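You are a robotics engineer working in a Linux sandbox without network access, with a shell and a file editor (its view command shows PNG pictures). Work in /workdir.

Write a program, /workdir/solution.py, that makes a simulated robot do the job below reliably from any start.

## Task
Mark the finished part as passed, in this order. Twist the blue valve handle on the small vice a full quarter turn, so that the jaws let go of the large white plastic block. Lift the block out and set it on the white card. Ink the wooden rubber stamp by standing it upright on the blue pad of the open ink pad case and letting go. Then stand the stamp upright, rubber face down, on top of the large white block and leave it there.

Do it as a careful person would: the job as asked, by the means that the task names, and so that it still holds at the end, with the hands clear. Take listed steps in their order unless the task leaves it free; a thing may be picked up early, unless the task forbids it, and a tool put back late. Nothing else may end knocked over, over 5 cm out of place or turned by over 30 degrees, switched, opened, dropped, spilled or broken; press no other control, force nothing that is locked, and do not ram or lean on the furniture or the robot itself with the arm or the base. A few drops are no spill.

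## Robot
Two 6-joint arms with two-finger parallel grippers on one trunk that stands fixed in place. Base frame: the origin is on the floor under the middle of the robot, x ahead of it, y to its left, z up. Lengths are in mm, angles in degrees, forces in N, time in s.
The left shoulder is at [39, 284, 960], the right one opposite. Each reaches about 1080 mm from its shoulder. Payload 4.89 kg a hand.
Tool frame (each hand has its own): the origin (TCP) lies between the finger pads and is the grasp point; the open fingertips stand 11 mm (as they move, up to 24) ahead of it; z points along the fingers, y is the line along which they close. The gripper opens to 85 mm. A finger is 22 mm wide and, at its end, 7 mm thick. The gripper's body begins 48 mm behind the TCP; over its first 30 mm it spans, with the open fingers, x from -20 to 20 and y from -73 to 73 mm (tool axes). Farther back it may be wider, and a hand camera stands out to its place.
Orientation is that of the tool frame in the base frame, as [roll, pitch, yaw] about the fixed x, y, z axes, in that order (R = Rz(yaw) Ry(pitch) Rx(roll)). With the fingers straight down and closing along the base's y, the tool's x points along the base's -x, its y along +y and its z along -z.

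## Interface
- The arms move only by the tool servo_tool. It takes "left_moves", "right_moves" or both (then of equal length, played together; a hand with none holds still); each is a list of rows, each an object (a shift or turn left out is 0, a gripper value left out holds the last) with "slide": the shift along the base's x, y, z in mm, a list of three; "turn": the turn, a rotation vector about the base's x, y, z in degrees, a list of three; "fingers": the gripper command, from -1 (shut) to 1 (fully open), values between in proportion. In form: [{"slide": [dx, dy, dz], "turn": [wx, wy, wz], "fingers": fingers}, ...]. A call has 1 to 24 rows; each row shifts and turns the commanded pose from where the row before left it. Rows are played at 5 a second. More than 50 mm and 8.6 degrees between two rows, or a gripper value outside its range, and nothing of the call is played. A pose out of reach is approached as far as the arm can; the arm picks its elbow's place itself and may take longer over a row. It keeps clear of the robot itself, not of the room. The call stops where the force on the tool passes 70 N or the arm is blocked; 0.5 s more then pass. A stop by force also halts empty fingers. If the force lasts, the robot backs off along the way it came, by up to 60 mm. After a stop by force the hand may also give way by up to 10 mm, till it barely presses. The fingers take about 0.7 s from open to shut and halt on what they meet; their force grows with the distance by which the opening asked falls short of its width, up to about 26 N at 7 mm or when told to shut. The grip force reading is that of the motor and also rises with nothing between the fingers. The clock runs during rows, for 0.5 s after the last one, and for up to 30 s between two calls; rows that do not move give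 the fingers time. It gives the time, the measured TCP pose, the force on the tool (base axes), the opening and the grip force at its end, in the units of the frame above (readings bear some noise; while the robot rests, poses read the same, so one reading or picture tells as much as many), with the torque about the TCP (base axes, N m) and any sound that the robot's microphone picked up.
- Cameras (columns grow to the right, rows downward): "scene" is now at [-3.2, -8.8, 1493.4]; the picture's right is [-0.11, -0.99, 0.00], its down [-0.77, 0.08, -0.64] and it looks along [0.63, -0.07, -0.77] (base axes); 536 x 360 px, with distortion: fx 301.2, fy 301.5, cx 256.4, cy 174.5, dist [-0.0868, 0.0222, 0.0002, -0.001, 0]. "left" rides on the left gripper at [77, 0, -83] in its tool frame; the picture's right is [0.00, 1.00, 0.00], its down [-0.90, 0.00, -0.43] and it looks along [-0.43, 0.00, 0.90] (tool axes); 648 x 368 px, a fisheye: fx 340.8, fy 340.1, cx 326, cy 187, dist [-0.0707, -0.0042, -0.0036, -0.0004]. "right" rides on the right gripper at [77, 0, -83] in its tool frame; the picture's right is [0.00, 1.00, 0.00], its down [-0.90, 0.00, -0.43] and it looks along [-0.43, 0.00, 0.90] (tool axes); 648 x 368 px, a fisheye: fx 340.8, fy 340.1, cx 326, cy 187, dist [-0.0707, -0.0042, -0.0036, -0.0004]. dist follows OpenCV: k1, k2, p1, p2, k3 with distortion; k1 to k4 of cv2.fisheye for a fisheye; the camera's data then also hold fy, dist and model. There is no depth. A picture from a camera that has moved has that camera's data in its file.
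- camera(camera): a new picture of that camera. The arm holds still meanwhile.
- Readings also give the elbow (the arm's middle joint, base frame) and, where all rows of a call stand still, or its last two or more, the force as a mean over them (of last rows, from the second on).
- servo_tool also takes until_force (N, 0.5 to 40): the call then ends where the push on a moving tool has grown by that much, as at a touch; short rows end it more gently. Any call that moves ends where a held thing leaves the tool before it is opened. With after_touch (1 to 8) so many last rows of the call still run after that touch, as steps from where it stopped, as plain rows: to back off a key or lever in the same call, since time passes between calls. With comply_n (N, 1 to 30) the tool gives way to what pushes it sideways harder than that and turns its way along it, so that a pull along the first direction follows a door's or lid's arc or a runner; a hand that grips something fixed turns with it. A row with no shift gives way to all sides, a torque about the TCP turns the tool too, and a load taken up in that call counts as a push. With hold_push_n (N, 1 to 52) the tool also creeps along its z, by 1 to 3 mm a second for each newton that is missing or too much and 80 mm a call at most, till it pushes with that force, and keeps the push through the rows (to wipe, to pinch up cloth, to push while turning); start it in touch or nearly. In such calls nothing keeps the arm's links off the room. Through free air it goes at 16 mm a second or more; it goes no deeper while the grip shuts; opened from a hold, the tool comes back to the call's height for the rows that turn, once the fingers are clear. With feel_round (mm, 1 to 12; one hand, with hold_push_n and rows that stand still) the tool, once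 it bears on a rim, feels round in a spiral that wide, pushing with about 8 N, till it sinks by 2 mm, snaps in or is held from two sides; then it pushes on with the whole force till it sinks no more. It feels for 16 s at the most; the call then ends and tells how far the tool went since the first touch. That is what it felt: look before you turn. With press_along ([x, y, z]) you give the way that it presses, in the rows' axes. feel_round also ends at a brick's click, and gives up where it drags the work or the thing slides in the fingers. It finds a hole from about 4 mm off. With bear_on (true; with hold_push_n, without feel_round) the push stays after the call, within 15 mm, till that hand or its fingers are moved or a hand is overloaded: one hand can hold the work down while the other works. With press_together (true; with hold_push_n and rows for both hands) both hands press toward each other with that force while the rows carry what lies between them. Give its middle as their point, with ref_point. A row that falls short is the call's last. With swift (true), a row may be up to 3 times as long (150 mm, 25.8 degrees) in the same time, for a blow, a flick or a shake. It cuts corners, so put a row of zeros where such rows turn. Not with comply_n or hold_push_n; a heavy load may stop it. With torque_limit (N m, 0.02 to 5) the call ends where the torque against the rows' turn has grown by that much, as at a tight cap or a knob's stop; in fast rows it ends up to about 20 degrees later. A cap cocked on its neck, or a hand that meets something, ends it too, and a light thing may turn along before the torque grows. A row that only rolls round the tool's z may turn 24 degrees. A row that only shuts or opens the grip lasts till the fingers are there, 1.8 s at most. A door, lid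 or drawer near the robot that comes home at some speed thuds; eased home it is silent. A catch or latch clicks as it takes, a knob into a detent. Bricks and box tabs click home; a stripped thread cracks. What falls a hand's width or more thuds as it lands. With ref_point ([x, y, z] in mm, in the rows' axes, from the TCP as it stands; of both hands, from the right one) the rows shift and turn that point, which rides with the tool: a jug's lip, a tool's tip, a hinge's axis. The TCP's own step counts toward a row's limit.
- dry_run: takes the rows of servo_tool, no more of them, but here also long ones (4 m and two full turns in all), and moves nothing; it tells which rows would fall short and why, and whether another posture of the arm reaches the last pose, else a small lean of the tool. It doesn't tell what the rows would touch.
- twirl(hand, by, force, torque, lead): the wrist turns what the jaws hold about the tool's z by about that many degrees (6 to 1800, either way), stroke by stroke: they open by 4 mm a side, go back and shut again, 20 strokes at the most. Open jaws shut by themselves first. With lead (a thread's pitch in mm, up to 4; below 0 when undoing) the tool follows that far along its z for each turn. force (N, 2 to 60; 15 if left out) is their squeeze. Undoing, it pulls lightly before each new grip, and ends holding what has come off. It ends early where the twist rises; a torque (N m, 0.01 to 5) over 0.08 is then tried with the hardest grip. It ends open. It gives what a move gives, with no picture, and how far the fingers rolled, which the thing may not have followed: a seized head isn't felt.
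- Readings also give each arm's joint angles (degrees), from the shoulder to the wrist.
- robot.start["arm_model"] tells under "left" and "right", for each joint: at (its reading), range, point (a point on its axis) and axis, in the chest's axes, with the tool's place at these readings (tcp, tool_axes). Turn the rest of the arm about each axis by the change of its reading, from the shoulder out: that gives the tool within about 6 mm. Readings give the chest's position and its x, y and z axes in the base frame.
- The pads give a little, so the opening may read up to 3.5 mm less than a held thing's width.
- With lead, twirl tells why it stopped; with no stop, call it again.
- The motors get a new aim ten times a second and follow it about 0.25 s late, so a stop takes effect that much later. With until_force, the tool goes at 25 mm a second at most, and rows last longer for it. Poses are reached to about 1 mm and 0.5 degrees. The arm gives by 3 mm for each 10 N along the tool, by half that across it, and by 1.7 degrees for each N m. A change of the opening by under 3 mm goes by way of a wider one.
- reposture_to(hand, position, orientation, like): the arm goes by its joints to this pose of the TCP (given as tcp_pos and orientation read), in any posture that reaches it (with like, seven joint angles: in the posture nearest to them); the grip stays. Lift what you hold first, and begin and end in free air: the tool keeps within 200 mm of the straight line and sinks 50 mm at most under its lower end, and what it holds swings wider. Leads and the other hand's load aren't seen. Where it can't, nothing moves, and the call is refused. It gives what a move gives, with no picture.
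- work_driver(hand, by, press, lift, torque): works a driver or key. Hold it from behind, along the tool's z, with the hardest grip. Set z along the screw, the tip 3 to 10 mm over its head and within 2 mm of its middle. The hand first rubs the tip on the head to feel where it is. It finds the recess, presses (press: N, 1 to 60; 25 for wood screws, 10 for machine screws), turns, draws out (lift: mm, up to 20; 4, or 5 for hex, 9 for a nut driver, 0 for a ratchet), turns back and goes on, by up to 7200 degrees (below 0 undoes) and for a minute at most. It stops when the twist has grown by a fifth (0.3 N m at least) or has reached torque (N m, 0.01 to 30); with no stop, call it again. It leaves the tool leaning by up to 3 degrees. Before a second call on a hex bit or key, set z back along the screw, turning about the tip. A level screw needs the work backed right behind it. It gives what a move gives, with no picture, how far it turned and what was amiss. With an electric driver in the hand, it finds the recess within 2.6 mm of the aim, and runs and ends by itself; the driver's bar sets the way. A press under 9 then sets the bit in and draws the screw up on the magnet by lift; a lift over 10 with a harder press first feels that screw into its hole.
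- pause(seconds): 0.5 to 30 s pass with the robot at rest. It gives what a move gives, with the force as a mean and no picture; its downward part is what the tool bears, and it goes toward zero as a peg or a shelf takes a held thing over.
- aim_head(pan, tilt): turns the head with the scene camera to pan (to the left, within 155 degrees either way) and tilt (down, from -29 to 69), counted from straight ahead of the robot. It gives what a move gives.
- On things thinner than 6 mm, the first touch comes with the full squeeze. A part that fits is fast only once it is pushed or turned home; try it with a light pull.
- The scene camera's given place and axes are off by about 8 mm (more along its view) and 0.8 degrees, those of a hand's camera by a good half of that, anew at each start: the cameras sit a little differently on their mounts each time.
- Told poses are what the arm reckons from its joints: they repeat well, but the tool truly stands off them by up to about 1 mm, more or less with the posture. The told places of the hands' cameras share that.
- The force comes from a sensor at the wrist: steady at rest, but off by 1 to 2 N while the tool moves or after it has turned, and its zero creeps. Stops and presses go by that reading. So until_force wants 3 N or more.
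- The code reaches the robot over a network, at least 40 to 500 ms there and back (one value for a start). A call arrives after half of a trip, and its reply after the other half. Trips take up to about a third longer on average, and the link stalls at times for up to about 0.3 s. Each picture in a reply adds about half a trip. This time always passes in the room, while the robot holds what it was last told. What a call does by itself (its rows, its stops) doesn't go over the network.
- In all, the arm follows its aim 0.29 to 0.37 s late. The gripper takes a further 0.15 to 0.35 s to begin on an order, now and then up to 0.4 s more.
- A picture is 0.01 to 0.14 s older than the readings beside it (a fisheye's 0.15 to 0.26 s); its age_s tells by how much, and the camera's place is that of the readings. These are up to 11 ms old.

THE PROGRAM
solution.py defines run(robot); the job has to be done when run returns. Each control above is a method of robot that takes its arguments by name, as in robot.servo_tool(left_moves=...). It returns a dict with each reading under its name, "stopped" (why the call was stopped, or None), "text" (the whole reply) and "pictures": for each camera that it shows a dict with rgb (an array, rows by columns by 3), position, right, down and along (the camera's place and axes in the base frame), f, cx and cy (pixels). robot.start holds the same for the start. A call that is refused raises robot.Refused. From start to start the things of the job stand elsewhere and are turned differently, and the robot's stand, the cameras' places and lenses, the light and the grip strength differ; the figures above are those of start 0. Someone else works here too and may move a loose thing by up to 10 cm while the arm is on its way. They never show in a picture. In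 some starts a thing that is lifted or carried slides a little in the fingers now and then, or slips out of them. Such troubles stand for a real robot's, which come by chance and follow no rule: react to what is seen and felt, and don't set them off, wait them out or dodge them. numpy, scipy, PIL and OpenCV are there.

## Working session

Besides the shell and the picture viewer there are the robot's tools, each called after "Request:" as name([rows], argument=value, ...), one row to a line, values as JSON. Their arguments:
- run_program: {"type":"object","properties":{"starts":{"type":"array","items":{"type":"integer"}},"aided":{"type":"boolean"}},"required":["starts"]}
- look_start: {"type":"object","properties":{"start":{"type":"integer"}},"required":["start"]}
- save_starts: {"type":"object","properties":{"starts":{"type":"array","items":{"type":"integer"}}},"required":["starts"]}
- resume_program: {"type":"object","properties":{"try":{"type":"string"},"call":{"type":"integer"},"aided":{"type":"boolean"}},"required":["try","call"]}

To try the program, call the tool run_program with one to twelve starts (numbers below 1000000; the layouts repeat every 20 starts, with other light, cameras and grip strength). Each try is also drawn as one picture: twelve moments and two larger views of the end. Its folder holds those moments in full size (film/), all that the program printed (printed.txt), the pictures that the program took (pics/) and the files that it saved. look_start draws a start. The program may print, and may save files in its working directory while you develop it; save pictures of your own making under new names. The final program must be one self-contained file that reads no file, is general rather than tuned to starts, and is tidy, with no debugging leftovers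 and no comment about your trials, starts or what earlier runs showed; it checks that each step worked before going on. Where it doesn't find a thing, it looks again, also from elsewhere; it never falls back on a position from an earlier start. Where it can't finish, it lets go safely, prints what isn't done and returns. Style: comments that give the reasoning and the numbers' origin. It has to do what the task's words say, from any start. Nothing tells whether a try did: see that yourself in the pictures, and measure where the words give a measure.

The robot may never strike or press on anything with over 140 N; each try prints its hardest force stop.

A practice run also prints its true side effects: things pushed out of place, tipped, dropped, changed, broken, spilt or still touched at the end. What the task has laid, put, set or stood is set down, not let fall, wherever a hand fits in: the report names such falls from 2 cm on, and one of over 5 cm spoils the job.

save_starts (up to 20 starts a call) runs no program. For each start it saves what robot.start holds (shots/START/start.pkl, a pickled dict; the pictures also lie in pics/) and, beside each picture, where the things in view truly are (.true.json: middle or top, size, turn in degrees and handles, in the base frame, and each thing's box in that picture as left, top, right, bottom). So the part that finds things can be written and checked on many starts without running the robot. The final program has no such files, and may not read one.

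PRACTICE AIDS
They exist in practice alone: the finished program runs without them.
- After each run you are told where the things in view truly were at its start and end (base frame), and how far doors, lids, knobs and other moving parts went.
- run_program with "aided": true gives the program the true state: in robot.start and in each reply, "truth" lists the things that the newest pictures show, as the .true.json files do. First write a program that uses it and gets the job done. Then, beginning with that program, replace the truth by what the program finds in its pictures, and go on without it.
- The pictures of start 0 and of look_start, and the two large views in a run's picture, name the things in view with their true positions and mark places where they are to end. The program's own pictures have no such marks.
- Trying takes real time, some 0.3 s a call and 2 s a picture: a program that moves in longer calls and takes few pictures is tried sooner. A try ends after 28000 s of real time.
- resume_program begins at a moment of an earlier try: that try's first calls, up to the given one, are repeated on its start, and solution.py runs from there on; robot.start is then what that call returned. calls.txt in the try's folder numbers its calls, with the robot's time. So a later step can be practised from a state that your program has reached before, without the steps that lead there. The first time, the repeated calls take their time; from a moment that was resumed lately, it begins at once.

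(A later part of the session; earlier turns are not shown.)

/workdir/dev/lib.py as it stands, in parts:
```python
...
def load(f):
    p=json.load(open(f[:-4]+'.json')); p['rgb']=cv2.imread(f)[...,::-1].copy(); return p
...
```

View /workdir/dev/m.png

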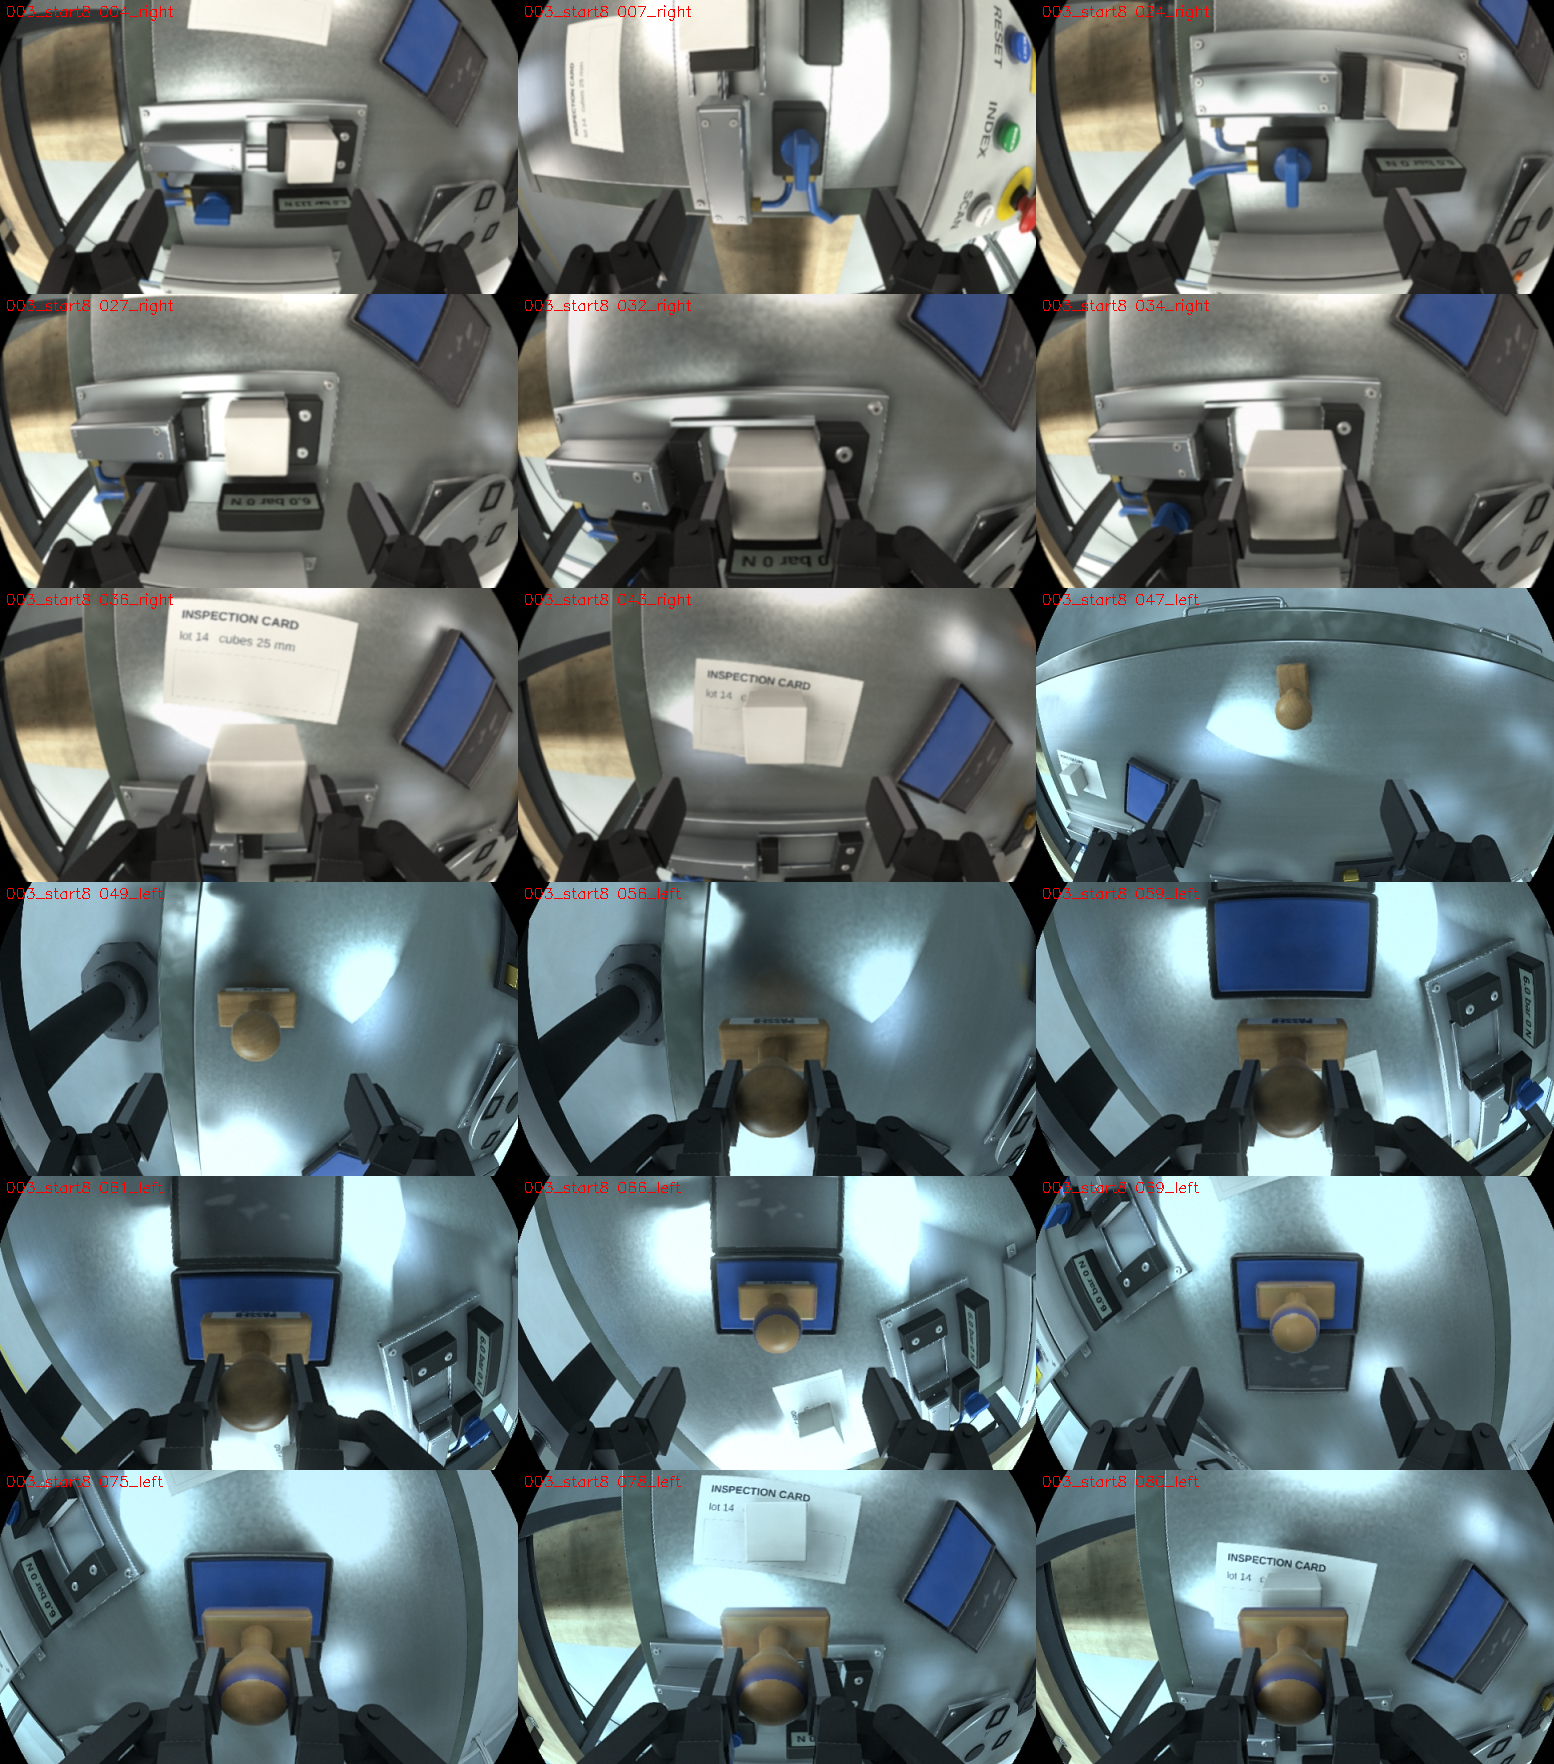

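Request:
run_program(starts=[0,1,3,4,5,6,7,9,10,11,12,13], aided=true)

```text
start 0: the program ran to its end; ended at 90 s after 71 calls; force stops 0; side effects: none; picture: runs/004_start0/film.png
truly, at the start (base frame, mm): vice valve middle [850.0, -195.0, 881.0], turned to 90.0 degrees (shut 0.0, open 90.0); large plastic block middle [800.0, -110.0, 862.0], turned -90.0 degrees; inspection card middle [627.0, -154.0, 830.0], turned 98.0 degrees; rubber stamp middle [474.0, 158.0, 869.0], turned 101.0 degrees; ink pad top [683.0, 123.0, 844.0], turned 26.0 degrees; ink pad middle [667.0, 156.0, 838.0], turned 26.0 degrees; vice jaw middle [800.0, -138.0, 852.0], slid to 16.4 (shut 0.0, open 40.0); brass cube middle [768.0, 374.0, 850.0], turned -90.0 degrees
truly, at the end (base frame, mm): vice valve middle [850.0, -195.0, 881.0], turned to -0.0 degrees (shut 0.0, open 90.0); large plastic block middle [627.0, -154.0, 850.0], turned -90.0 degrees; inspection card middle [627.0, -154.0, 830.0], turned 98.0 degrees; rubber stamp middle [626.0, -155.0, 909.0], turned 90.0 degrees; ink pad top [683.0, 123.0, 844.0], turned 26.0 degrees; ink pad middle [667.0, 156.0, 838.0], turned 26.0 degrees; vice jaw middle [800.0, -155.0, 852.0], slid to -0.0 (shut 0.0, open 40.0)
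truly, parts that move: vice valve turns from 0 (shut) to 90 (open) degrees: 90 at the start, -0 to 90 on the way, -0 at the end; vice jaw slides from 0 (shut) to 40 (open) mm: 16.4 at the start, -0 to 16.4 on the way, -0 at the end; index key slides from 0 (shut) to 4 (open) mm: -0 at the start, -0 to -0 on the way, -0 at the end; reset key slides from 0 (shut) to 4 (open) mm: -0 at the start, -0 to -0 on the way, -0 at the end; scan key slides from 0 (shut) to 4 (open) mm: -0 at the start, -0 to -0 on the way, -0 at the end; emergency stop slides from 0 (shut) to 8 (open) mm: 0 at the start, 0 to 0 on the way, 0 at the end; main switch turns from 0 (shut) to 90 (open) degrees: 0 at the start, 0 to 0 on the way, 0 at the end; indexing table turns from 0 (shut) to 36000 (open) degrees: 0 at the start, 0 to 0 on the way, 0 at the end

start 1: the program ran to its end; ended at 96 s after 71 calls; force stops 0; side effects: none; picture: runs/004_start1/film.png
truly, at the start (base frame, mm): vice valve middle [850.0, -245.0, 881.0], turned to 90.0 degrees (shut 0.0, open 90.0); large plastic block middle [800.0, -160.0, 862.0], turned -90.0 degrees; inspection card middle [580.0, -221.0, 830.0], turned 87.0 degrees; rubber stamp middle [531.0, 428.0, 869.0], turned -48.0 degrees; ink pad top [615.0, 180.0, 844.0], turned 138.0 degrees; ink pad middle [591.0, 153.0, 838.0], turned 138.0 degrees
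truly, at the end (base frame, mm): vice valve middle [850.0, -245.0, 881.0], turned to -0.0 degrees (shut 0.0, open 90.0); large plastic block middle [581.0, -221.0, 850.0], turned -90.0 degrees; inspection card middle [580.0, -221.0, 830.0], turned 87.0 degrees; rubber stamp middle [582.0, -222.0, 909.0], turned -84.0 degrees; ink pad top [615.0, 180.0, 844.0], turned 138.0 degrees; vice jaw middle [800.0, -205.0, 852.0], slid to -0.0 (shut 0.0, open 40.0); ink pad middle [591.0, 153.0, 838.0], turned 138.0 degrees
truly, parts that move: vice valve turns from 0 (shut) to 90 (open) degrees: 90 at the start, -0 to 90 on the way, -0 at the end; vice jaw slides from 0 (shut) to 40 (open) mm: 16.4 at the start, -0 to 16.4 on the way, -0 at the end; index key slides from 0 (shut) to 4 (open) mm: -0 at the start, -0 to -0 on the way, -0 at the end; scan key slides from 0 (shut) to 4 (open) mm: -0 at the start, -0 to -0 on the way, -0 at the end; reset key slides from 0 (shut) to 4 (open) mm: -0 at the start, -0 to -0 on the way, -0 at the end; emergency stop slides from 0 (shut) to 8 (open) mm: 0 at the start, 0 to 0 on the way, 0 at the end; main switch turns from 0 (shut) to 90 (open) degrees: 0 at the start, 0 to 0 on the way, 0 at the end; indexing table turns from 0 (shut) to 36000 (open) degrees: 0 at the start, 0 to 0 on the way, 0 at the end

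start 3: the program ran to its end; ended at 97 s after 71 calls; force stops 0; side effects: none; picture: runs/004_start3/film.png
truly, at the start (base frame, mm): vice valve middle [850.0, -145.0, 881.0], turned to 90.0 degrees (shut 0.0, open 90.0); large plastic block middle [800.0, -60.0, 862.0], turned -90.0 degrees; inspection card middle [574.0, -170.0, 830.0], turned 54.0 degrees; rubber stamp middle [530.0, 438.0, 869.0], turned 60.0 degrees; ink pad top [552.0, 314.0, 844.0], turned -173.0 degrees; ink pad middle [556.0, 278.0, 838.0], turned -173.0 degrees
truly, at the end (base frame, mm): vice valve middle [850.0, -145.0, 881.0], turned to -0.0 degrees (shut 0.0, open 90.0); large plastic block middle [574.0, -170.0, 850.0], turned -90.0 degrees; inspection card middle [574.0, -170.0, 830.0], turned 54.0 degrees; rubber stamp middle [574.0, -171.0, 909.0], turned 94.0 degrees; ink pad top [552.0, 314.0, 844.0], turned -173.0 degrees; vice jaw middle [800.0, -105.0, 852.0], slid to -0.0 (shut 0.0, open 40.0); ink pad middle [556.0, 278.0, 838.0], turned -173.0 degrees
truly, parts that move: vice valve turns from 0 (shut) to 90 (open) degrees: 90 at the start, -0 to 90 on the way, -0 at the end; vice jaw slides from 0 (shut) to 40 (open) mm: 16.4 at the start, -0 to 16.4 on the way, -0 at the end; scan key slides from 0 (shut) to 4 (open) mm: -0 at the start, -0 to -0 on the way, -0 at the end; reset key slides from 0 (shut) to 4 (open) mm: -0 at the start, -0 to -0 on the way, -0 at the end; emergency stop slides from 0 (shut) to 8 (open) mm: 0 at the start, 0 to 0 on the way, 0 at the end; main switch turns from 0 (shut) to 90 (open) degrees: 0 at the start, 0 to 0 on the way, 0 at the end; indexing table turns from 0 (shut) to 36000 (open) degrees: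 0 at the start, 0 to 0 on the way, 0 at the end; index key slides from 0 (shut) to 4 (open) mm: -0 at the start, -0 to -0 on the way, -0 at the end

start 4: the program ran to its end; ended at 83 s after 71 calls; force stops 0; side effects: none; picture: runs/004_start4/film.png
truly, at the start (base frame, mm): vice valve middle [800.0, -245.0, 881.0], turned to 90.0 degrees (shut 0.0, open 90.0); large plastic block middle [750.0, -160.0, 862.0], turned -90.0 degrees; inspection card middle [544.0, -252.0, 830.0], turned 84.0 degrees; rubber stamp middle [648.0, 311.0, 869.0], turned -31.0 degrees; ink pad top [588.0, 71.0, 844.0], turned -91.0 degrees; ink pad middle [624.0, 70.0, 838.0], turned -91.0 degrees; vice jaw middle [750.0, -188.0, 852.0], slid to 16.4 (shut 0.0, open 40.0); brass cube middle [718.0, 389.0, 850.0], turned -90.0 degrees
truly, at the end (base frame, mm): vice valve middle [800.0, -245.0, 881.0], turned to -0.0 degrees (shut 0.0, open 90.0); large plastic block middle [544.0, -252.0, 850.0], turned -90.0 degrees; inspection card middle [544.0, -252.0, 830.0], turned 85.0 degrees; rubber stamp middle [544.0, -252.0, 909.0], turned -91.0 degrees; ink pad top [588.0, 71.0, 844.0], turned -91.0 degrees; vice jaw middle [750.0, -205.0, 852.0], slid to -0.0 (shut 0.0, open 40.0); ink pad middle [624.0, 70.0, 838.0], turned -91.0 degrees
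truly, parts that move: vice valve turns from 0 (shut) to 90 (open) degrees: 90 at the start, -0 to 90 on the way, -0 at the end; vice jaw slides from 0 (shut) to 40 (open) mm: 16.4 at the start, -0 to 16.4 on the way, -0 at the end; scan key slides from 0 (shut) to 4 (open) mm: -0 at the start, -0 to -0 on the way, -0 at the end; index key slides from 0 (shut) to 4 (open) mm: -0 at the start, -0 to -0 on the way, -0 at the end; emergency stop slides from 0 (shut) to 8 (open) mm: 0 at the start, 0 to 0 on the way, 0 at the end; main switch turns from 0 (shut) to 90 (open) degrees: 0 at the start, 0 to 0 on the way, 0 at the end; indexing table turns from 0 (shut) to 36000 (open) degrees: 0 at the start, 0 to 0 on the way, 0 at the end; reset key slides from 0 (shut) to 4 (open) mm: -0 at the start, -0 to -0 on the way, -0 at the end

start 5: the program ran to its end; ended at 112 s after 71 calls; force stops 0; side effects: none; picture: runs/004_start5/film.png
truly, at the start (base frame, mm): vice valve middle [850.0, -195.0, 881.0], turned to 90.0 degrees (shut 0.0, open 90.0); large plastic block middle [800.0, -110.0, 862.0], turned -90.0 degrees; inspection card middle [532.0, -188.0, 830.0], turned -159.0 degrees; rubber stamp middle [607.0, 271.0, 869.0], turned 17.0 degrees; ink pad top [692.0, -6.0, 844.0], turned 30.0 degrees; ink pad middle [674.0, 25.0, 838.0], turned 30.0 degrees
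truly, at the end (base frame, mm): vice valve middle [850.0, -195.0, 881.0], turned to -0.0 degrees (shut 0.0, open 90.0); large plastic block middle [532.0, -188.0, 850.0], turned -90.0 degrees; inspection card middle [531.0, -188.0, 830.0], turned -159.0 degrees; rubber stamp middle [533.0, -188.0, 909.0], turned 89.0 degrees; ink pad top [692.0, -6.0, 844.0], turned 30.0 degrees; ink pad middle [674.0, 25.0, 838.0], turned 30.0 degrees; vice jaw middle [800.0, -155.0, 852.0], slid to -0.0 (shut 0.0, open 40.0)
truly, parts that move: vice valve turns from 0 (shut) to 90 (open) degrees: 90 at the start, -0 to 90 on the way, -0 at the end; vice jaw slides from 0 (shut) to 40 (open) mm: 16.4 at the start, -0 to 16.4 on the way, -0 at the end; emergency stop slides from 0 (shut) to 8 (open) mm: 0 at the start, 0 to 0 on the way, 0 at the end; main switch turns from 0 (shut) to 90 (open) degrees: 0 at the start, 0 to 0 on the way, 0 at the end; indexing table turns from 0 (shut) to 36000 (open) degrees: 0 at the start, 0 to 0 on the way, 0 at the end; index key slides from 0 (shut) to 4 (open) mm: -0 at the start, -0 to -0 on the way, -0 at the end; reset key slides from 0 (shut) to 4 (open) mm: -0 at the start, -0 to -0 on the way, -0 at the end; scan key slides from 0 (shut) to 4 (open) mm: -0 at the start, -0 to -0 on the way, -0 at the end

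start 6: the program ran to its end; ended at 84 s after 72 calls; force stops 0; side effects: stamp tipped; picture: runs/004_start6/film.png
truly, at the start (base frame, mm): vice valve middle [900.0, -195.0, 881.0], turned to 90.0 degrees (shut 0.0, open 90.0); large plastic block middle [850.0, -110.0, 862.0], turned -90.0 degrees; inspection card middle [720.0, -51.0, 830.0], turned 26.0 degrees; rubber stamp middle [656.0, 342.0, 869.0], turned -58.0 degrees; ink pad top [588.0, 172.0, 844.0], turned -4.0 degrees; ink pad middle [591.0, 208.0, 838.0], turned -4.0 degrees
truly, at the end (base frame, mm): vice valve middle [900.0, -195.0, 881.0], turned to -0.0 degrees (shut 0.0, open 90.0); large plastic block middle [854.0, -123.0, 865.0], turned -97.0 degrees; inspection card middle [720.0, -51.0, 830.0], turned 26.0 degrees; rubber stamp middle [707.0, 80.0, 846.0], turned -156.0 degrees; ink pad top [588.0, 172.0, 844.0], turned -4.0 degrees; vice jaw middle [850.0, -155.0, 852.0], slid to -0.0 (shut 0.0, open 40.0); reset key middle [1045.0, -100.0, 914.0], slid to -0.0 (shut 0.0, open 4.0); indexing table middle [990.0, 150.0, 874.0], turned to 0.0 degrees (shut 0.0, open 36000.0); scan key middle [1045.0, -230.0, 914.0], slid to -0.0 (shut 0.0, open 4.0); emergency stop middle [1105.0, -225.0, 938.0], slid to 0.0 (shut 0.0, open 8.0); ink pad middle [591.0, 208.0, 838.0], turned -4.0 degrees; brass cube middle [818.0, 363.0, 850.0], turned -90.0 degrees
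truly, parts that move: vice valve turns from 0 (shut) to 90 (open) degrees: 90 at the start, -0 to 90 on the way, -0 at the end; vice jaw slides from 0 (shut) to 40 (open) mm: 16.4 at the start, -0 to 16.4 on the way, -0 at the end; reset key slides from 0 (shut) to 4 (open) mm: -0 at the start, -0 to -0 on the way, -0 at the end; index key slides from 0 (shut) to 4 (open) mm: -0 at the start, -0 to -0 on the way, -0 at the end; indexing table turns from 0 (shut) to 36000 (open) degrees: 0 at the start, 0 to 0 on the way, 0 at the end; scan key slides from 0 (shut) to 4 (open) mm: -0 at the start, -0 to -0 on the way, -0 at the end; main switch turns from 0 (shut) to 90 (open) degrees: 0 at the start, 0 to 0 on the way, 0 at the end; emergency stop slides from 0 (shut) to 8 (open) mm: 0 at the start, 0 to 0 on the way, 0 at the end

start 7: the program ran to its end; ended at 92 s after 71 calls; force stops 0; side effects: none; picture: runs/004_start7/film.png
truly, at the start (base frame, mm): vice valve middle [800.0, -195.0, 881.0], turned to 90.0 degrees (shut 0.0, open 90.0); large plastic block middle [750.0, -110.0, 862.0], turned -90.0 degrees; inspection card middle [541.0, -39.0, 830.0], turned 176.0 degrees; rubber stamp middle [562.0, 248.0, 869.0], turned -65.0 degrees; ink pad top [603.0, 83.0, 844.0], turned -59.0 degrees; ink pad middle [634.0, 102.0, 838.0], turned -59.0 degrees; brass cube middle [671.0, 318.0, 850.0], turned -90.0 degrees; steel cube middle [671.0, 402.0, 850.0], turned -90.0 degrees; black sample tray middle [713.0, 360.0, 835.0], turned -90.0 degrees; plastic cube middle [755.0, 402.0, 850.0], turned -90.0 degrees
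truly, at the end (base frame, mm): vice valve middle [800.0, -195.0, 881.0], turned to -0.0 degrees (shut 0.0, open 90.0); large plastic block middle [542.0, -39.0, 850.0], turned -90.0 degrees; inspection card middle [541.0, -39.0, 830.0], turned 176.0 degrees; rubber stamp middle [543.0, -39.0, 909.0], turned -90.0 degrees; ink pad top [603.0, 83.0, 844.0], turned -59.0 degrees; ink pad middle [634.0, 102.0, 838.0], turned -59.0 degrees; brass cube middle [671.0, 318.0, 850.0], turned -90.0 degrees; vice jaw middle [750.0, -155.0, 852.0], slid to -0.0 (shut 0.0, open 40.0); black sample tray middle [713.0, 360.0, 835.0], turned -90.0 degrees; steel cube middle [671.0, 402.0, 850.0], turned -90.0 degrees
truly, parts that move: vice valve turns from 0 (shut) to 90 (open) degrees: 90 at the start, -0 to 90 on the way, -0 at the end; vice jaw slides from 0 (shut) to 40 (open) mm: 16.4 at the start, -0 to 16.4 on the way, -0 at the end; indexing table turns from 0 (shut) to 36000 (open) degrees: 0 at the start, 0 to 0 on the way, 0 at the end; reset key slides from 0 (shut) to 4 (open) mm: -0 at the start, -0 to -0 on the way, -0 at the end; index key slides from 0 (shut) to 4 (open) mm: -0 at the start, -0 to -0 on the way, -0 at the end; scan key slides from 0 (shut) to 4 (open) mm: -0 at the start, -0 to -0 on the way, -0 at the end; emergency stop slides from 0 (shut) to 8 (open) mm: 0 at the start, 0 to 0 on the way, 0 at the end; main switch turns from 0 (shut) to 90 (open) degrees: 0 at the start, 0 to 0 on the way, 0 at the end

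start 9: the program ran to its end; ended at 104 s after 71 calls; force stops 0; side effects: none; picture: runs/004_start9/film.png
truly, at the start (base frame, mm): vice valve middle [850.0, -195.0, 881.0], turned to 90.0 degrees (shut 0.0, open 90.0); large plastic block middle [800.0, -110.0, 862.0], turned -90.0 degrees; inspection card middle [626.0, -140.0, 830.0], turned -122.0 degrees; rubber stamp middle [567.0, 487.0, 869.0], turned -111.0 degrees; ink pad top [696.0, 309.0, 844.0], turned 36.0 degrees; ink pad middle [675.0, 339.0, 838.0], turned 36.0 degrees
truly, at the end (base frame, mm): vice valve middle [850.0, -195.0, 881.0], turned to -0.0 degrees (shut 0.0, open 90.0); large plastic block middle [626.0, -140.0, 850.0], turned -90.0 degrees; inspection card middle [626.0, -140.0, 830.0], turned -122.0 degrees; rubber stamp middle [624.0, -141.0, 909.0], turned -90.0 degrees; ink pad top [696.0, 309.0, 844.0], turned 36.0 degrees; vice jaw middle [800.0, -155.0, 852.0], slid to -0.0 (shut 0.0, open 40.0); ink pad middle [675.0, 339.0, 838.0], turned 36.0 degrees
truly, parts that move: vice valve turns from 0 (shut) to 90 (open) degrees: 90 at the start, -0 to 90 on the way, -0 at the end; vice jaw slides from 0 (shut) to 40 (open) mm: 16.4 at the start, -0 to 16.4 on the way, -0 at the end; index key slides from 0 (shut) to 4 (open) mm: -0 at the start, -0 to -0 on the way, -0 at the end; reset key slides from 0 (shut) to 4 (open) mm: -0 at the start, -0 to -0 on the way, -0 at the end; scan key slides from 0 (shut) to 4 (open) mm: -0 at the start, -0 to -0 on the way, -0 at the end; main switch turns from 0 (shut) to 90 (open) degrees: 0 at the start, 0 to 0 on the way, 0 at the end; emergency stop slides from 0 (shut) to 8 (open) mm: 0 at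 the start, 0 to 0 on the way, 0 at the end; indexing table turns from 0 (shut) to 36000 (open) degrees: 0 at the start, 0 to 0 on the way, 0 at the end

start 10: the program ran to its end; ended at 101 s after 71 calls; force stops 0; side effects: none; picture: runs/004_start10/film.png
truly, at the start (base frame, mm): vice valve middle [850.0, -195.0, 881.0], turned to 90.0 degrees (shut 0.0, open 90.0); large plastic block middle [800.0, -110.0, 862.0], turned -90.0 degrees; inspection card middle [543.0, 130.0, 830.0], turned 68.0 degrees; rubber stamp middle [531.0, 430.0, 869.0], turned 70.0 degrees; ink pad top [630.0, 262.0, 844.0], turned 8.0 degrees; ink pad middle [625.0, 298.0, 838.0], turned 8.0 degrees
truly, at the end (base frame, mm): vice valve middle [850.0, -195.0, 881.0], turned to -0.0 degrees (shut 0.0, open 90.0); large plastic block middle [543.0, 129.0, 850.0], turned -90.0 degrees; inspection card middle [543.0, 130.0, 830.0], turned 68.0 degrees; rubber stamp middle [544.0, 129.0, 909.0], turned 96.0 degrees; ink pad top [630.0, 262.0, 844.0], turned 8.0 degrees; ink pad middle [625.0, 298.0, 838.0], turned 8.0 degrees
truly, parts that move: vice valve turns from 0 (shut) to 90 (open) degrees: 90 at the start, -0 to 90 on the way, -0 at the end; vice jaw slides from 0 (shut) to 40 (open) mm: 16.4 at the start, -0 to 16.4 on the way, -0 at the end; indexing table turns from 0 (shut) to 36000 (open) degrees: 0 at the start, 0 to 0 on the way, 0 at the end; index key slides from 0 (shut) to 4 (open) mm: -0 at the start, -0 to -0 on the way, -0 at the end; reset key slides from 0 (shut) to 4 (open) mm: -0 at the start, -0 to -0 on the way, -0 at the end; scan key slides from 0 (shut) to 4 (open) mm: -0 at the start, -0 to -0 on the way,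 -0 at the end; emergency stop slides from 0 (shut) to 8 (open) mm: 0 at the start, 0 to 0 on the way, 0 at the end; main switch turns from 0 (shut) to 90 (open) degrees: 0 at the start, 0 to 0 on the way, 0 at the end

start 11: the program ran to its end; ended at 90 s after 71 calls; force stops 0; side effects: none; picture: runs/004_start11/film.png
truly, at the start (base frame, mm): vice valve middle [800.0, -145.0, 881.0], turned to 90.0 degrees (shut 0.0, open 90.0); large plastic block middle [750.0, -60.0, 862.0], turned -90.0 degrees; inspection card middle [484.0, 21.0, 830.0], turned 82.0 degrees; rubber stamp middle [488.0, 187.0, 869.0], turned 105.0 degrees; ink pad top [628.0, 146.0, 844.0], turned -176.0 degrees; ink pad middle [631.0, 110.0, 838.0], turned -176.0 degrees
truly, at the end (base frame, mm): vice valve middle [800.0, -145.0, 881.0], turned to -0.0 degrees (shut 0.0, open 90.0); large plastic block middle [484.0, 21.0, 850.0], turned -90.0 degrees; inspection card middle [484.0, 21.0, 830.0], turned 82.0 degrees; rubber stamp middle [484.0, 21.0, 909.0], turned 89.0 degrees; ink pad top [628.0, 146.0, 844.0], turned -176.0 degrees; ink pad middle [631.0, 110.0, 838.0], turned -176.0 degrees; vice jaw middle [750.0, -105.0, 852.0], slid to -0.0 (shut 0.0, open 40.0)
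truly, parts that move: vice valve turns from 0 (shut) to 90 (open) degrees: 90 at the start, -0 to 90 on the way, -0 at the end; vice jaw slides from 0 (shut) to 40 (open) mm: 16.4 at the start, -0 to 16.4 on the way, -0 at the end; reset key slides from 0 (shut) to 4 (open) mm: -0 at the start, -0 to -0 on the way, -0 at the end; emergency stop slides from 0 (shut) to 8 (open) mm: 0 at the start, 0 to 0 on the way, 0 at the end; main switch turns from 0 (shut) to 90 (open) degrees: 0 at the start, 0 to 0 on the way, 0 at the end; indexing table turns from 0 (shut) to 36000 (open) degrees: 0 at the start, 0 to 0 on the way, 0 at the end; index key slides from 0 (shut) to 4 (open) mm: -0 at the start, -0 to -0 on the way, -0 at the end; scan key slides from 0 (shut) to 4 (open) mm: -0 at the start, -0 to -0 on the way, -0 at the end

start 12: the program ran to its end; ended at 86 s after 71 calls; force stops 0; side effects: none; picture: runs/004_start12/film.png
truly, at the start (base frame, mm): vice valve middle [850.0, -195.0, 881.0], turned to 90.0 degrees (shut 0.0, open 90.0); large plastic block middle [800.0, -110.0, 862.0], turned -90.0 degrees; inspection card middle [564.0, -94.0, 830.0], turned -175.0 degrees; rubber stamp middle [507.0, 218.0, 869.0], turned 159.0 degrees; ink pad top [664.0, 70.0, 844.0], turned 97.0 degrees; vice jaw middle [800.0, -138.0, 852.0], slid to 16.4 (shut 0.0, open 40.0); ink pad middle [628.0, 65.0, 838.0], turned 97.0 degrees
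truly, at the end (base frame, mm): vice valve middle [850.0, -195.0, 881.0], turned to -0.0 degrees (shut 0.0, open 90.0); large plastic block middle [564.0, -93.0, 850.0], turned -90.0 degrees; inspection card middle [564.0, -94.0, 830.0], turned -175.0 degrees; rubber stamp middle [564.0, -94.0, 909.0], turned 90.0 degrees; ink pad top [664.0, 70.0, 844.0], turned 97.0 degrees; ink pad middle [628.0, 65.0, 838.0], turned 97.0 degrees; vice jaw middle [800.0, -155.0, 852.0], slid to -0.0 (shut 0.0, open 40.0); brass cube middle [768.0, 273.0, 850.0], turned -90.0 degrees
truly, parts that move: vice valve turns from 0 (shut) to 90 (open) degrees: 90 at the start, -0 to 90 on the way, -0 at the end; vice jaw slides from 0 (shut) to 40 (open) mm: 16.4 at the start, -0 to 16.4 on the way, -0 at the end; reset key slides from 0 (shut) to 4 (open) mm: -0 at the start, -0 to -0 on the way, -0 at the end; index key slides from 0 (shut) to 4 (open) mm: -0 at the start, -0 to -0 on the way, -0 at the end; emergency stop slides from 0 (shut) to 8 (open) mm: 0 at the start, 0 to 0 on the way, 0 at the end; main switch turns from 0 (shut) to 90 (open) degrees: 0 at the start, 0 to 0 on the way, 0 at the end; indexing table turns from 0 (shut) to 36000 (open) degrees: 0 at the start, 0 to 0 on the way, 0 at the end; scan key slides from 0 (shut) to 4 (open) mm: -0 at the start, -0 to -0 on the way, -0 at the end

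start 13: the program ran to its end; ended at 86 s after 71 calls; force stops 0; side effects: none; picture: runs/004_start13/film.png
truly, at the start (base frame, mm): vice valve middle [800.0, -195.0, 881.0], turned to 90.0 degrees (shut 0.0, open 90.0); large plastic block middle [750.0, -110.0, 862.0], turned -90.0 degrees; inspection card middle [619.0, -171.0, 830.0], turned -28.0 degrees; rubber stamp middle [575.0, 209.0, 869.0], turned 84.0 degrees; ink pad top [532.0, 26.0, 844.0], turned 66.0 degrees; ink pad middle [499.0, 41.0, 838.0], turned 66.0 degrees; brass cube middle [783.0, 318.0, 850.0], turned -90.0 degrees; steel cube middle [783.0, 402.0, 850.0], turned -90.0 degrees
truly, at the end (base frame, mm): vice valve middle [800.0, -195.0, 881.0], turned to -0.0 degrees (shut 0.0, open 90.0); large plastic block middle [619.0, -171.0, 850.0], turned -90.0 degrees; inspection card middle [619.0, -171.0, 830.0], turned -28.0 degrees; rubber stamp middle [619.0, -171.0, 909.0], turned 90.0 degrees; ink pad top [532.0, 26.0, 844.0], turned 66.0 degrees; ink pad middle [499.0, 41.0, 838.0], turned 66.0 degrees; vice jaw middle [750.0, -155.0, 852.0], slid to -0.0 (shut 0.0, open 40.0); reset key middle [945.0, -100.0, 914.0], slid to -0.0 (shut 0.0, open 4.0); indexing table middle [890.0, 150.0, 874.0], turned to 0.0 degrees (shut 0.0, open 36000.0); scan key middle [945.0, -230.0, 914.0], slid to -0.0 (shut 0.0, open 4.0)
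truly, parts that move: vice valve turns from 0 (shut) to 90 (open) degrees: 90 at the start, -0 to 90 on the way, -0 at the end; vice jaw slides from 0 (shut) to 40 (open) mm: 16.4 at the start, -0 to 16.4 on the way, -0 at the end; index key slides from 0 (shut) to 4 (open) mm: -0 at the start, -0 to -0 on the way, -0 at the end; scan key slides from 0 (shut) to 4 (open) mm: -0 at the start, -0 to -0 on the way, -0 at the end; reset key slides from 0 (shut) to 4 (open) mm: -0 at the start, -0 to -0 on the way, -0 at the end; emergency stop slides from 0 (shut) to 8 (open) mm: 0 at the start, 0 to 0 on the way, 0 at the end; main switch turns from 0 (shut) to 90 (open) degrees: 0 at the start, 0 to 0 on the way, 0 at the end; indexing table turns from 0 (shut) to 36000 (open) degrees: 0 at the start, 0 to 0 on the way, 0 at the end
```

```bash
cd /workdir; cat runs/004_start6/log.txt | sed 's/, /,/g; s/None \[\]//' | cut -c1-330 | awk '/block_gripped/{f=1} f' | head -6; python3 - <<'EOF'
import pickle,glob,numpy as np
from scipy.spatial.transform import Rotation as Rot
for d in sorted(glob.glob('runs/004_*')):
    S=pickle.load(open(d+'/shots.pkl','rb')); o=[]
    for s in S:
        if s['tag'] in('block_held','card_held','stamp_held','pad_held','block_stampheld','over'):
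            n='large plastic block' if s['cam']=='right' else 'rubber stamp'; h=s['cam']
            t=[t for t in s['truth'] if t['name']==n]
            if t:
                R=Rot.from_euler('xyz',s['read'][h+'_orientation'],degrees=True)
                o.append(f"{R.inv().apply(np.array(t[0]['centre'])-s['read'][h+'_tcp_pos']).round().astype(int).tolist()}t{t[0]['tilt']}g{s['read'][h+'_finger_gap']:.0f}".replace(' ',''))
    print(d[9:],' '.join(o), S[6]['read']['right_finger_force'])
EOF
```

```text
look block_gripped [('valve',[900.0,-195.0,881.0],-0.0,None),('block',[850.0,-110.0,862.0],-90.0,0),('card',[720.0,-51.0,830.0],26.0,0),('stamp',[656.0,342.0,869.0],-58.0,0),('pad',[588.0,172.0,844.0],-4.0,None)]
go right 32.6 [849.6,-110.1,923.8] [179.9,0.4,-180.0] F [0.6,0.5,-1.4] M [-0.08,0.08,0.01] gap 31.2 0.6 
look block_held [('valve',[900.0,-195.0,881.0],-0.0,None),('block',[854.0,-123.0,865.0],-97.0,9),('card',[720.0,-51.0,830.0],26.0,0),('stamp',[656.0,342.0,869.0],-58.0,0),('pad',[588.0,172.0,844.0],-4.0,None)]
go right 33.7 [845.8,-108.1,923.5] [179.8,0.3,180.0] F [0.0,1.1,0.1] M [-0.14,0.03,0.01] gap 0.0 19.5 stopped in row 2 (right hand): the held thing left the tool; the commanded pose is now the measured one ['stopped in row 2 (right hand): the held thing left the tool; the commanded pose is now the measured one']
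look card_held [('valve',[900.0,-195.0,881.0],-0.0,None),('block',[854.0,-123.0,865.0],-97.0,9),('card',[720.0,-51.0,830.0],26.0,0),('stamp',[656.0,342.0,869.0],-58.0,0),('pad',[588.0,172.0,844.0],-4.0,None)]
go right 35.2 [721.5,-52.3,885.0] [180.0,0.1,180.0] F [0.2,0.7,-0.8] M [-0.1,0.05,0.02] gap 0.0 19.4 
start0 [0,0,24]t0g40 [1,0,25]t0g40 [0,0,24]t1g31 [-2,-2,25]t0g31 [-1,-1,25]t0g31 [0,0,24]t0g31 [1,-1,24]t0g31 [1,-1,25]t0g31 25.2
start1 [0,0,25]t0g40 [-1,0,24]t0g40 [-1,0,24]t1g31 [0,0,25]t0g31 [0,0,25]t0g31 [0,0,24]t1g31 [-1,0,24]t0g30 [-1,-1,24]t0g30 25.4
start10 [0,-1,25]t0g40 [0,-1,24]t0g40 [-1,0,24]t1g31 [0,0,24]t0g31 [0,0,24]t0g31 [-1,0,23]t1g31 [0,0,23]t0g30 [0,0,24]t1g30 23.9
start11 [0,0,24]t0g40 [0,0,25]t0g40 [0,0,24]t0g31 [0,-1,23]t1g31 [0,-1,23]t1g31 [0,-1,25]t1g31 [1,1,25]t0g31 [1,0,25]t0g31 26.0
start12 [0,1,26]t0g40 [0,0,25]t0g40 [0,0,24]t1g31 [0,-1,24]t1g31 [1,-1,25]t0g31 [0,0,24]t1g31 [0,-1,24]t0g31 [1,-1,24]t1g31 36.4
start13 [0,-1,25]t0g40 [0,-1,26]t0g40 [0,0,24]t1g31 [0,0,23]t0g31 [0,0,24]t0g31 [0,0,25]t0g31 [0,0,24]t0g31 [1,0,24]t0g31 40.7
start3 [0,1,25]t1g40 [1,0,26]t0g40 [-1,1,25]t0g31 [0,0,24]t0g31 [-1,0,25]t0g31 [1,0,24]t1g31 [0,-1,24]t2g31 [1,-1,25]t2g31 21.0
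start4 [0,0,25]t0g40 [0,1,25]t0g40 [0,0,24]t0g31 [1,0,25]t0g31 [0,1,24]t0g31 [0,0,24]t1g31 [0,0,25]t0g31 [0,0,24]t0g31 37.7
start5 [0,0,25]t0g40 [0,0,25]t0g40 [0,0,24]t1g31 [1,0,24]t1g31 [-1,0,25]t1g31 [-1,-1,23]t0g31 [-1,0,24]t0g31 [-1,0,24]t0g31 35.5
start6 [-4,-13,59]t9g31 [-8,-15,58]t9g0 [-1,0,25]t0g31 [-1,-1,25]t1g31 [0,0,25]t0g31 [0,0,24]t0g31 [164,47,107]t89g0 [165,50,106]t89g0 0.6
start7 [0,0,26]t0g40 [0,1,25]t1g40 [-1,0,24]t0g31 [-1,0,24]t0g31 [0,0,24]t0g31 [-1,0,25]t1g31 [0,0,24]t1g31 [0,0,24]t0g31 30.6
start9 [0,0,25]t0g40 [0,1,25]t0g40 [0,0,25]t0g31 [0,0,24]t1g30 [0,-1,24]t0g31 [0,0,24]t1g31 [1,-1,25]t0g31 [2,-1,24]t1g31 31.7
```

```bash
cd /workdir && cat runs/004_start6/log.txt | sed 's/, /,/g; s/None \[\]//' | cut -c1-230 | tail -17 | head -9; python3 - <<'EOF'
import pickle,cv2,numpy as np
S=pickle.load(open('runs/004_start6/shots.pkl','rb'))
ims=[s['pic']['rgb'][...,::-1] for s in S if s['tag'] in('block_held','block_stampheld')]
cv2.imwrite('dev/m.png',np.hstack(ims))
EOF
```

```text
look stamp [('valve',[900.0,-195.0,881.0],-0.0,None),('block',[854.0,-123.0,865.0],-97.0,9),('card',[720.0,-51.0,830.0],26.0,0),('stamp',[588.0,172.0,883.0],170.0,0),('pad',[588.0,172.0,844.0],-4.0,None)]
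go left 67.9 [587.0,171.7,953.3] [179.7,-0.1,80.0] F [-0.1,0.3,-0.1] M [-0.03,-0.02,0.01] gap 60.0 0.0 
go left 70.4 [587.9,172.0,906.8] [-179.8,0.1,80.0] F [0.1,0.4,0.1] M [-0.04,0.0,0.01] gap 60.0 0.1 
grip left 72.1 [588.0,172.0,906.9] [-179.8,0.1,80.0] F [-0.1,0.1,0.2] M [-0.02,-0.04,0.01] gap 31.2 24.2 
go left 72.9 [588.2,172.3,949.7] [-180.0,0.1,80.0] F [0.0,-0.1,-1.0] M [0.02,-0.03,-0.03] gap 31.2 23.8 
look stamp_held [('valve',[900.0,-195.0,881.0],-0.0,None),('block',[854.0,-123.0,865.0],-97.0,9),('card',[720.0,-51.0,830.0],26.0,0),('stamp',[588.0,172.0,926.0],170.0,0),('pad',[588.0,172.0,844.0],-4.0,None)]
go left 75.8 [820.3,-47.7,953.3] [179.9,0.1,147.6] F [2.2,1.1,1.4] M [-0.15,0.3,0.01] gap 0.0 18.1 stopped in row 10 (left hand): the held thing left the tool; the commanded pose is now the measured one ['stopped in row 10 (left h
look block_stampheld [('valve',[900.0,-195.0,881.0],-0.0,None),('block',[854.0,-123.0,865.0],-97.0,9),('card',[720.0,-51.0,830.0],26.0,0),('stamp',[707.0,80.0,846.0],-156.0,89),('pad',[588.0,172.0,844.0],-4.0,None)]
go left 76.8 [820.9,-48.9,952.8] [179.9,0.3,148.3] F [1.8,1.5,2.0] M [-0.19,0.28,0.01] gap 0.0 16.8 
```

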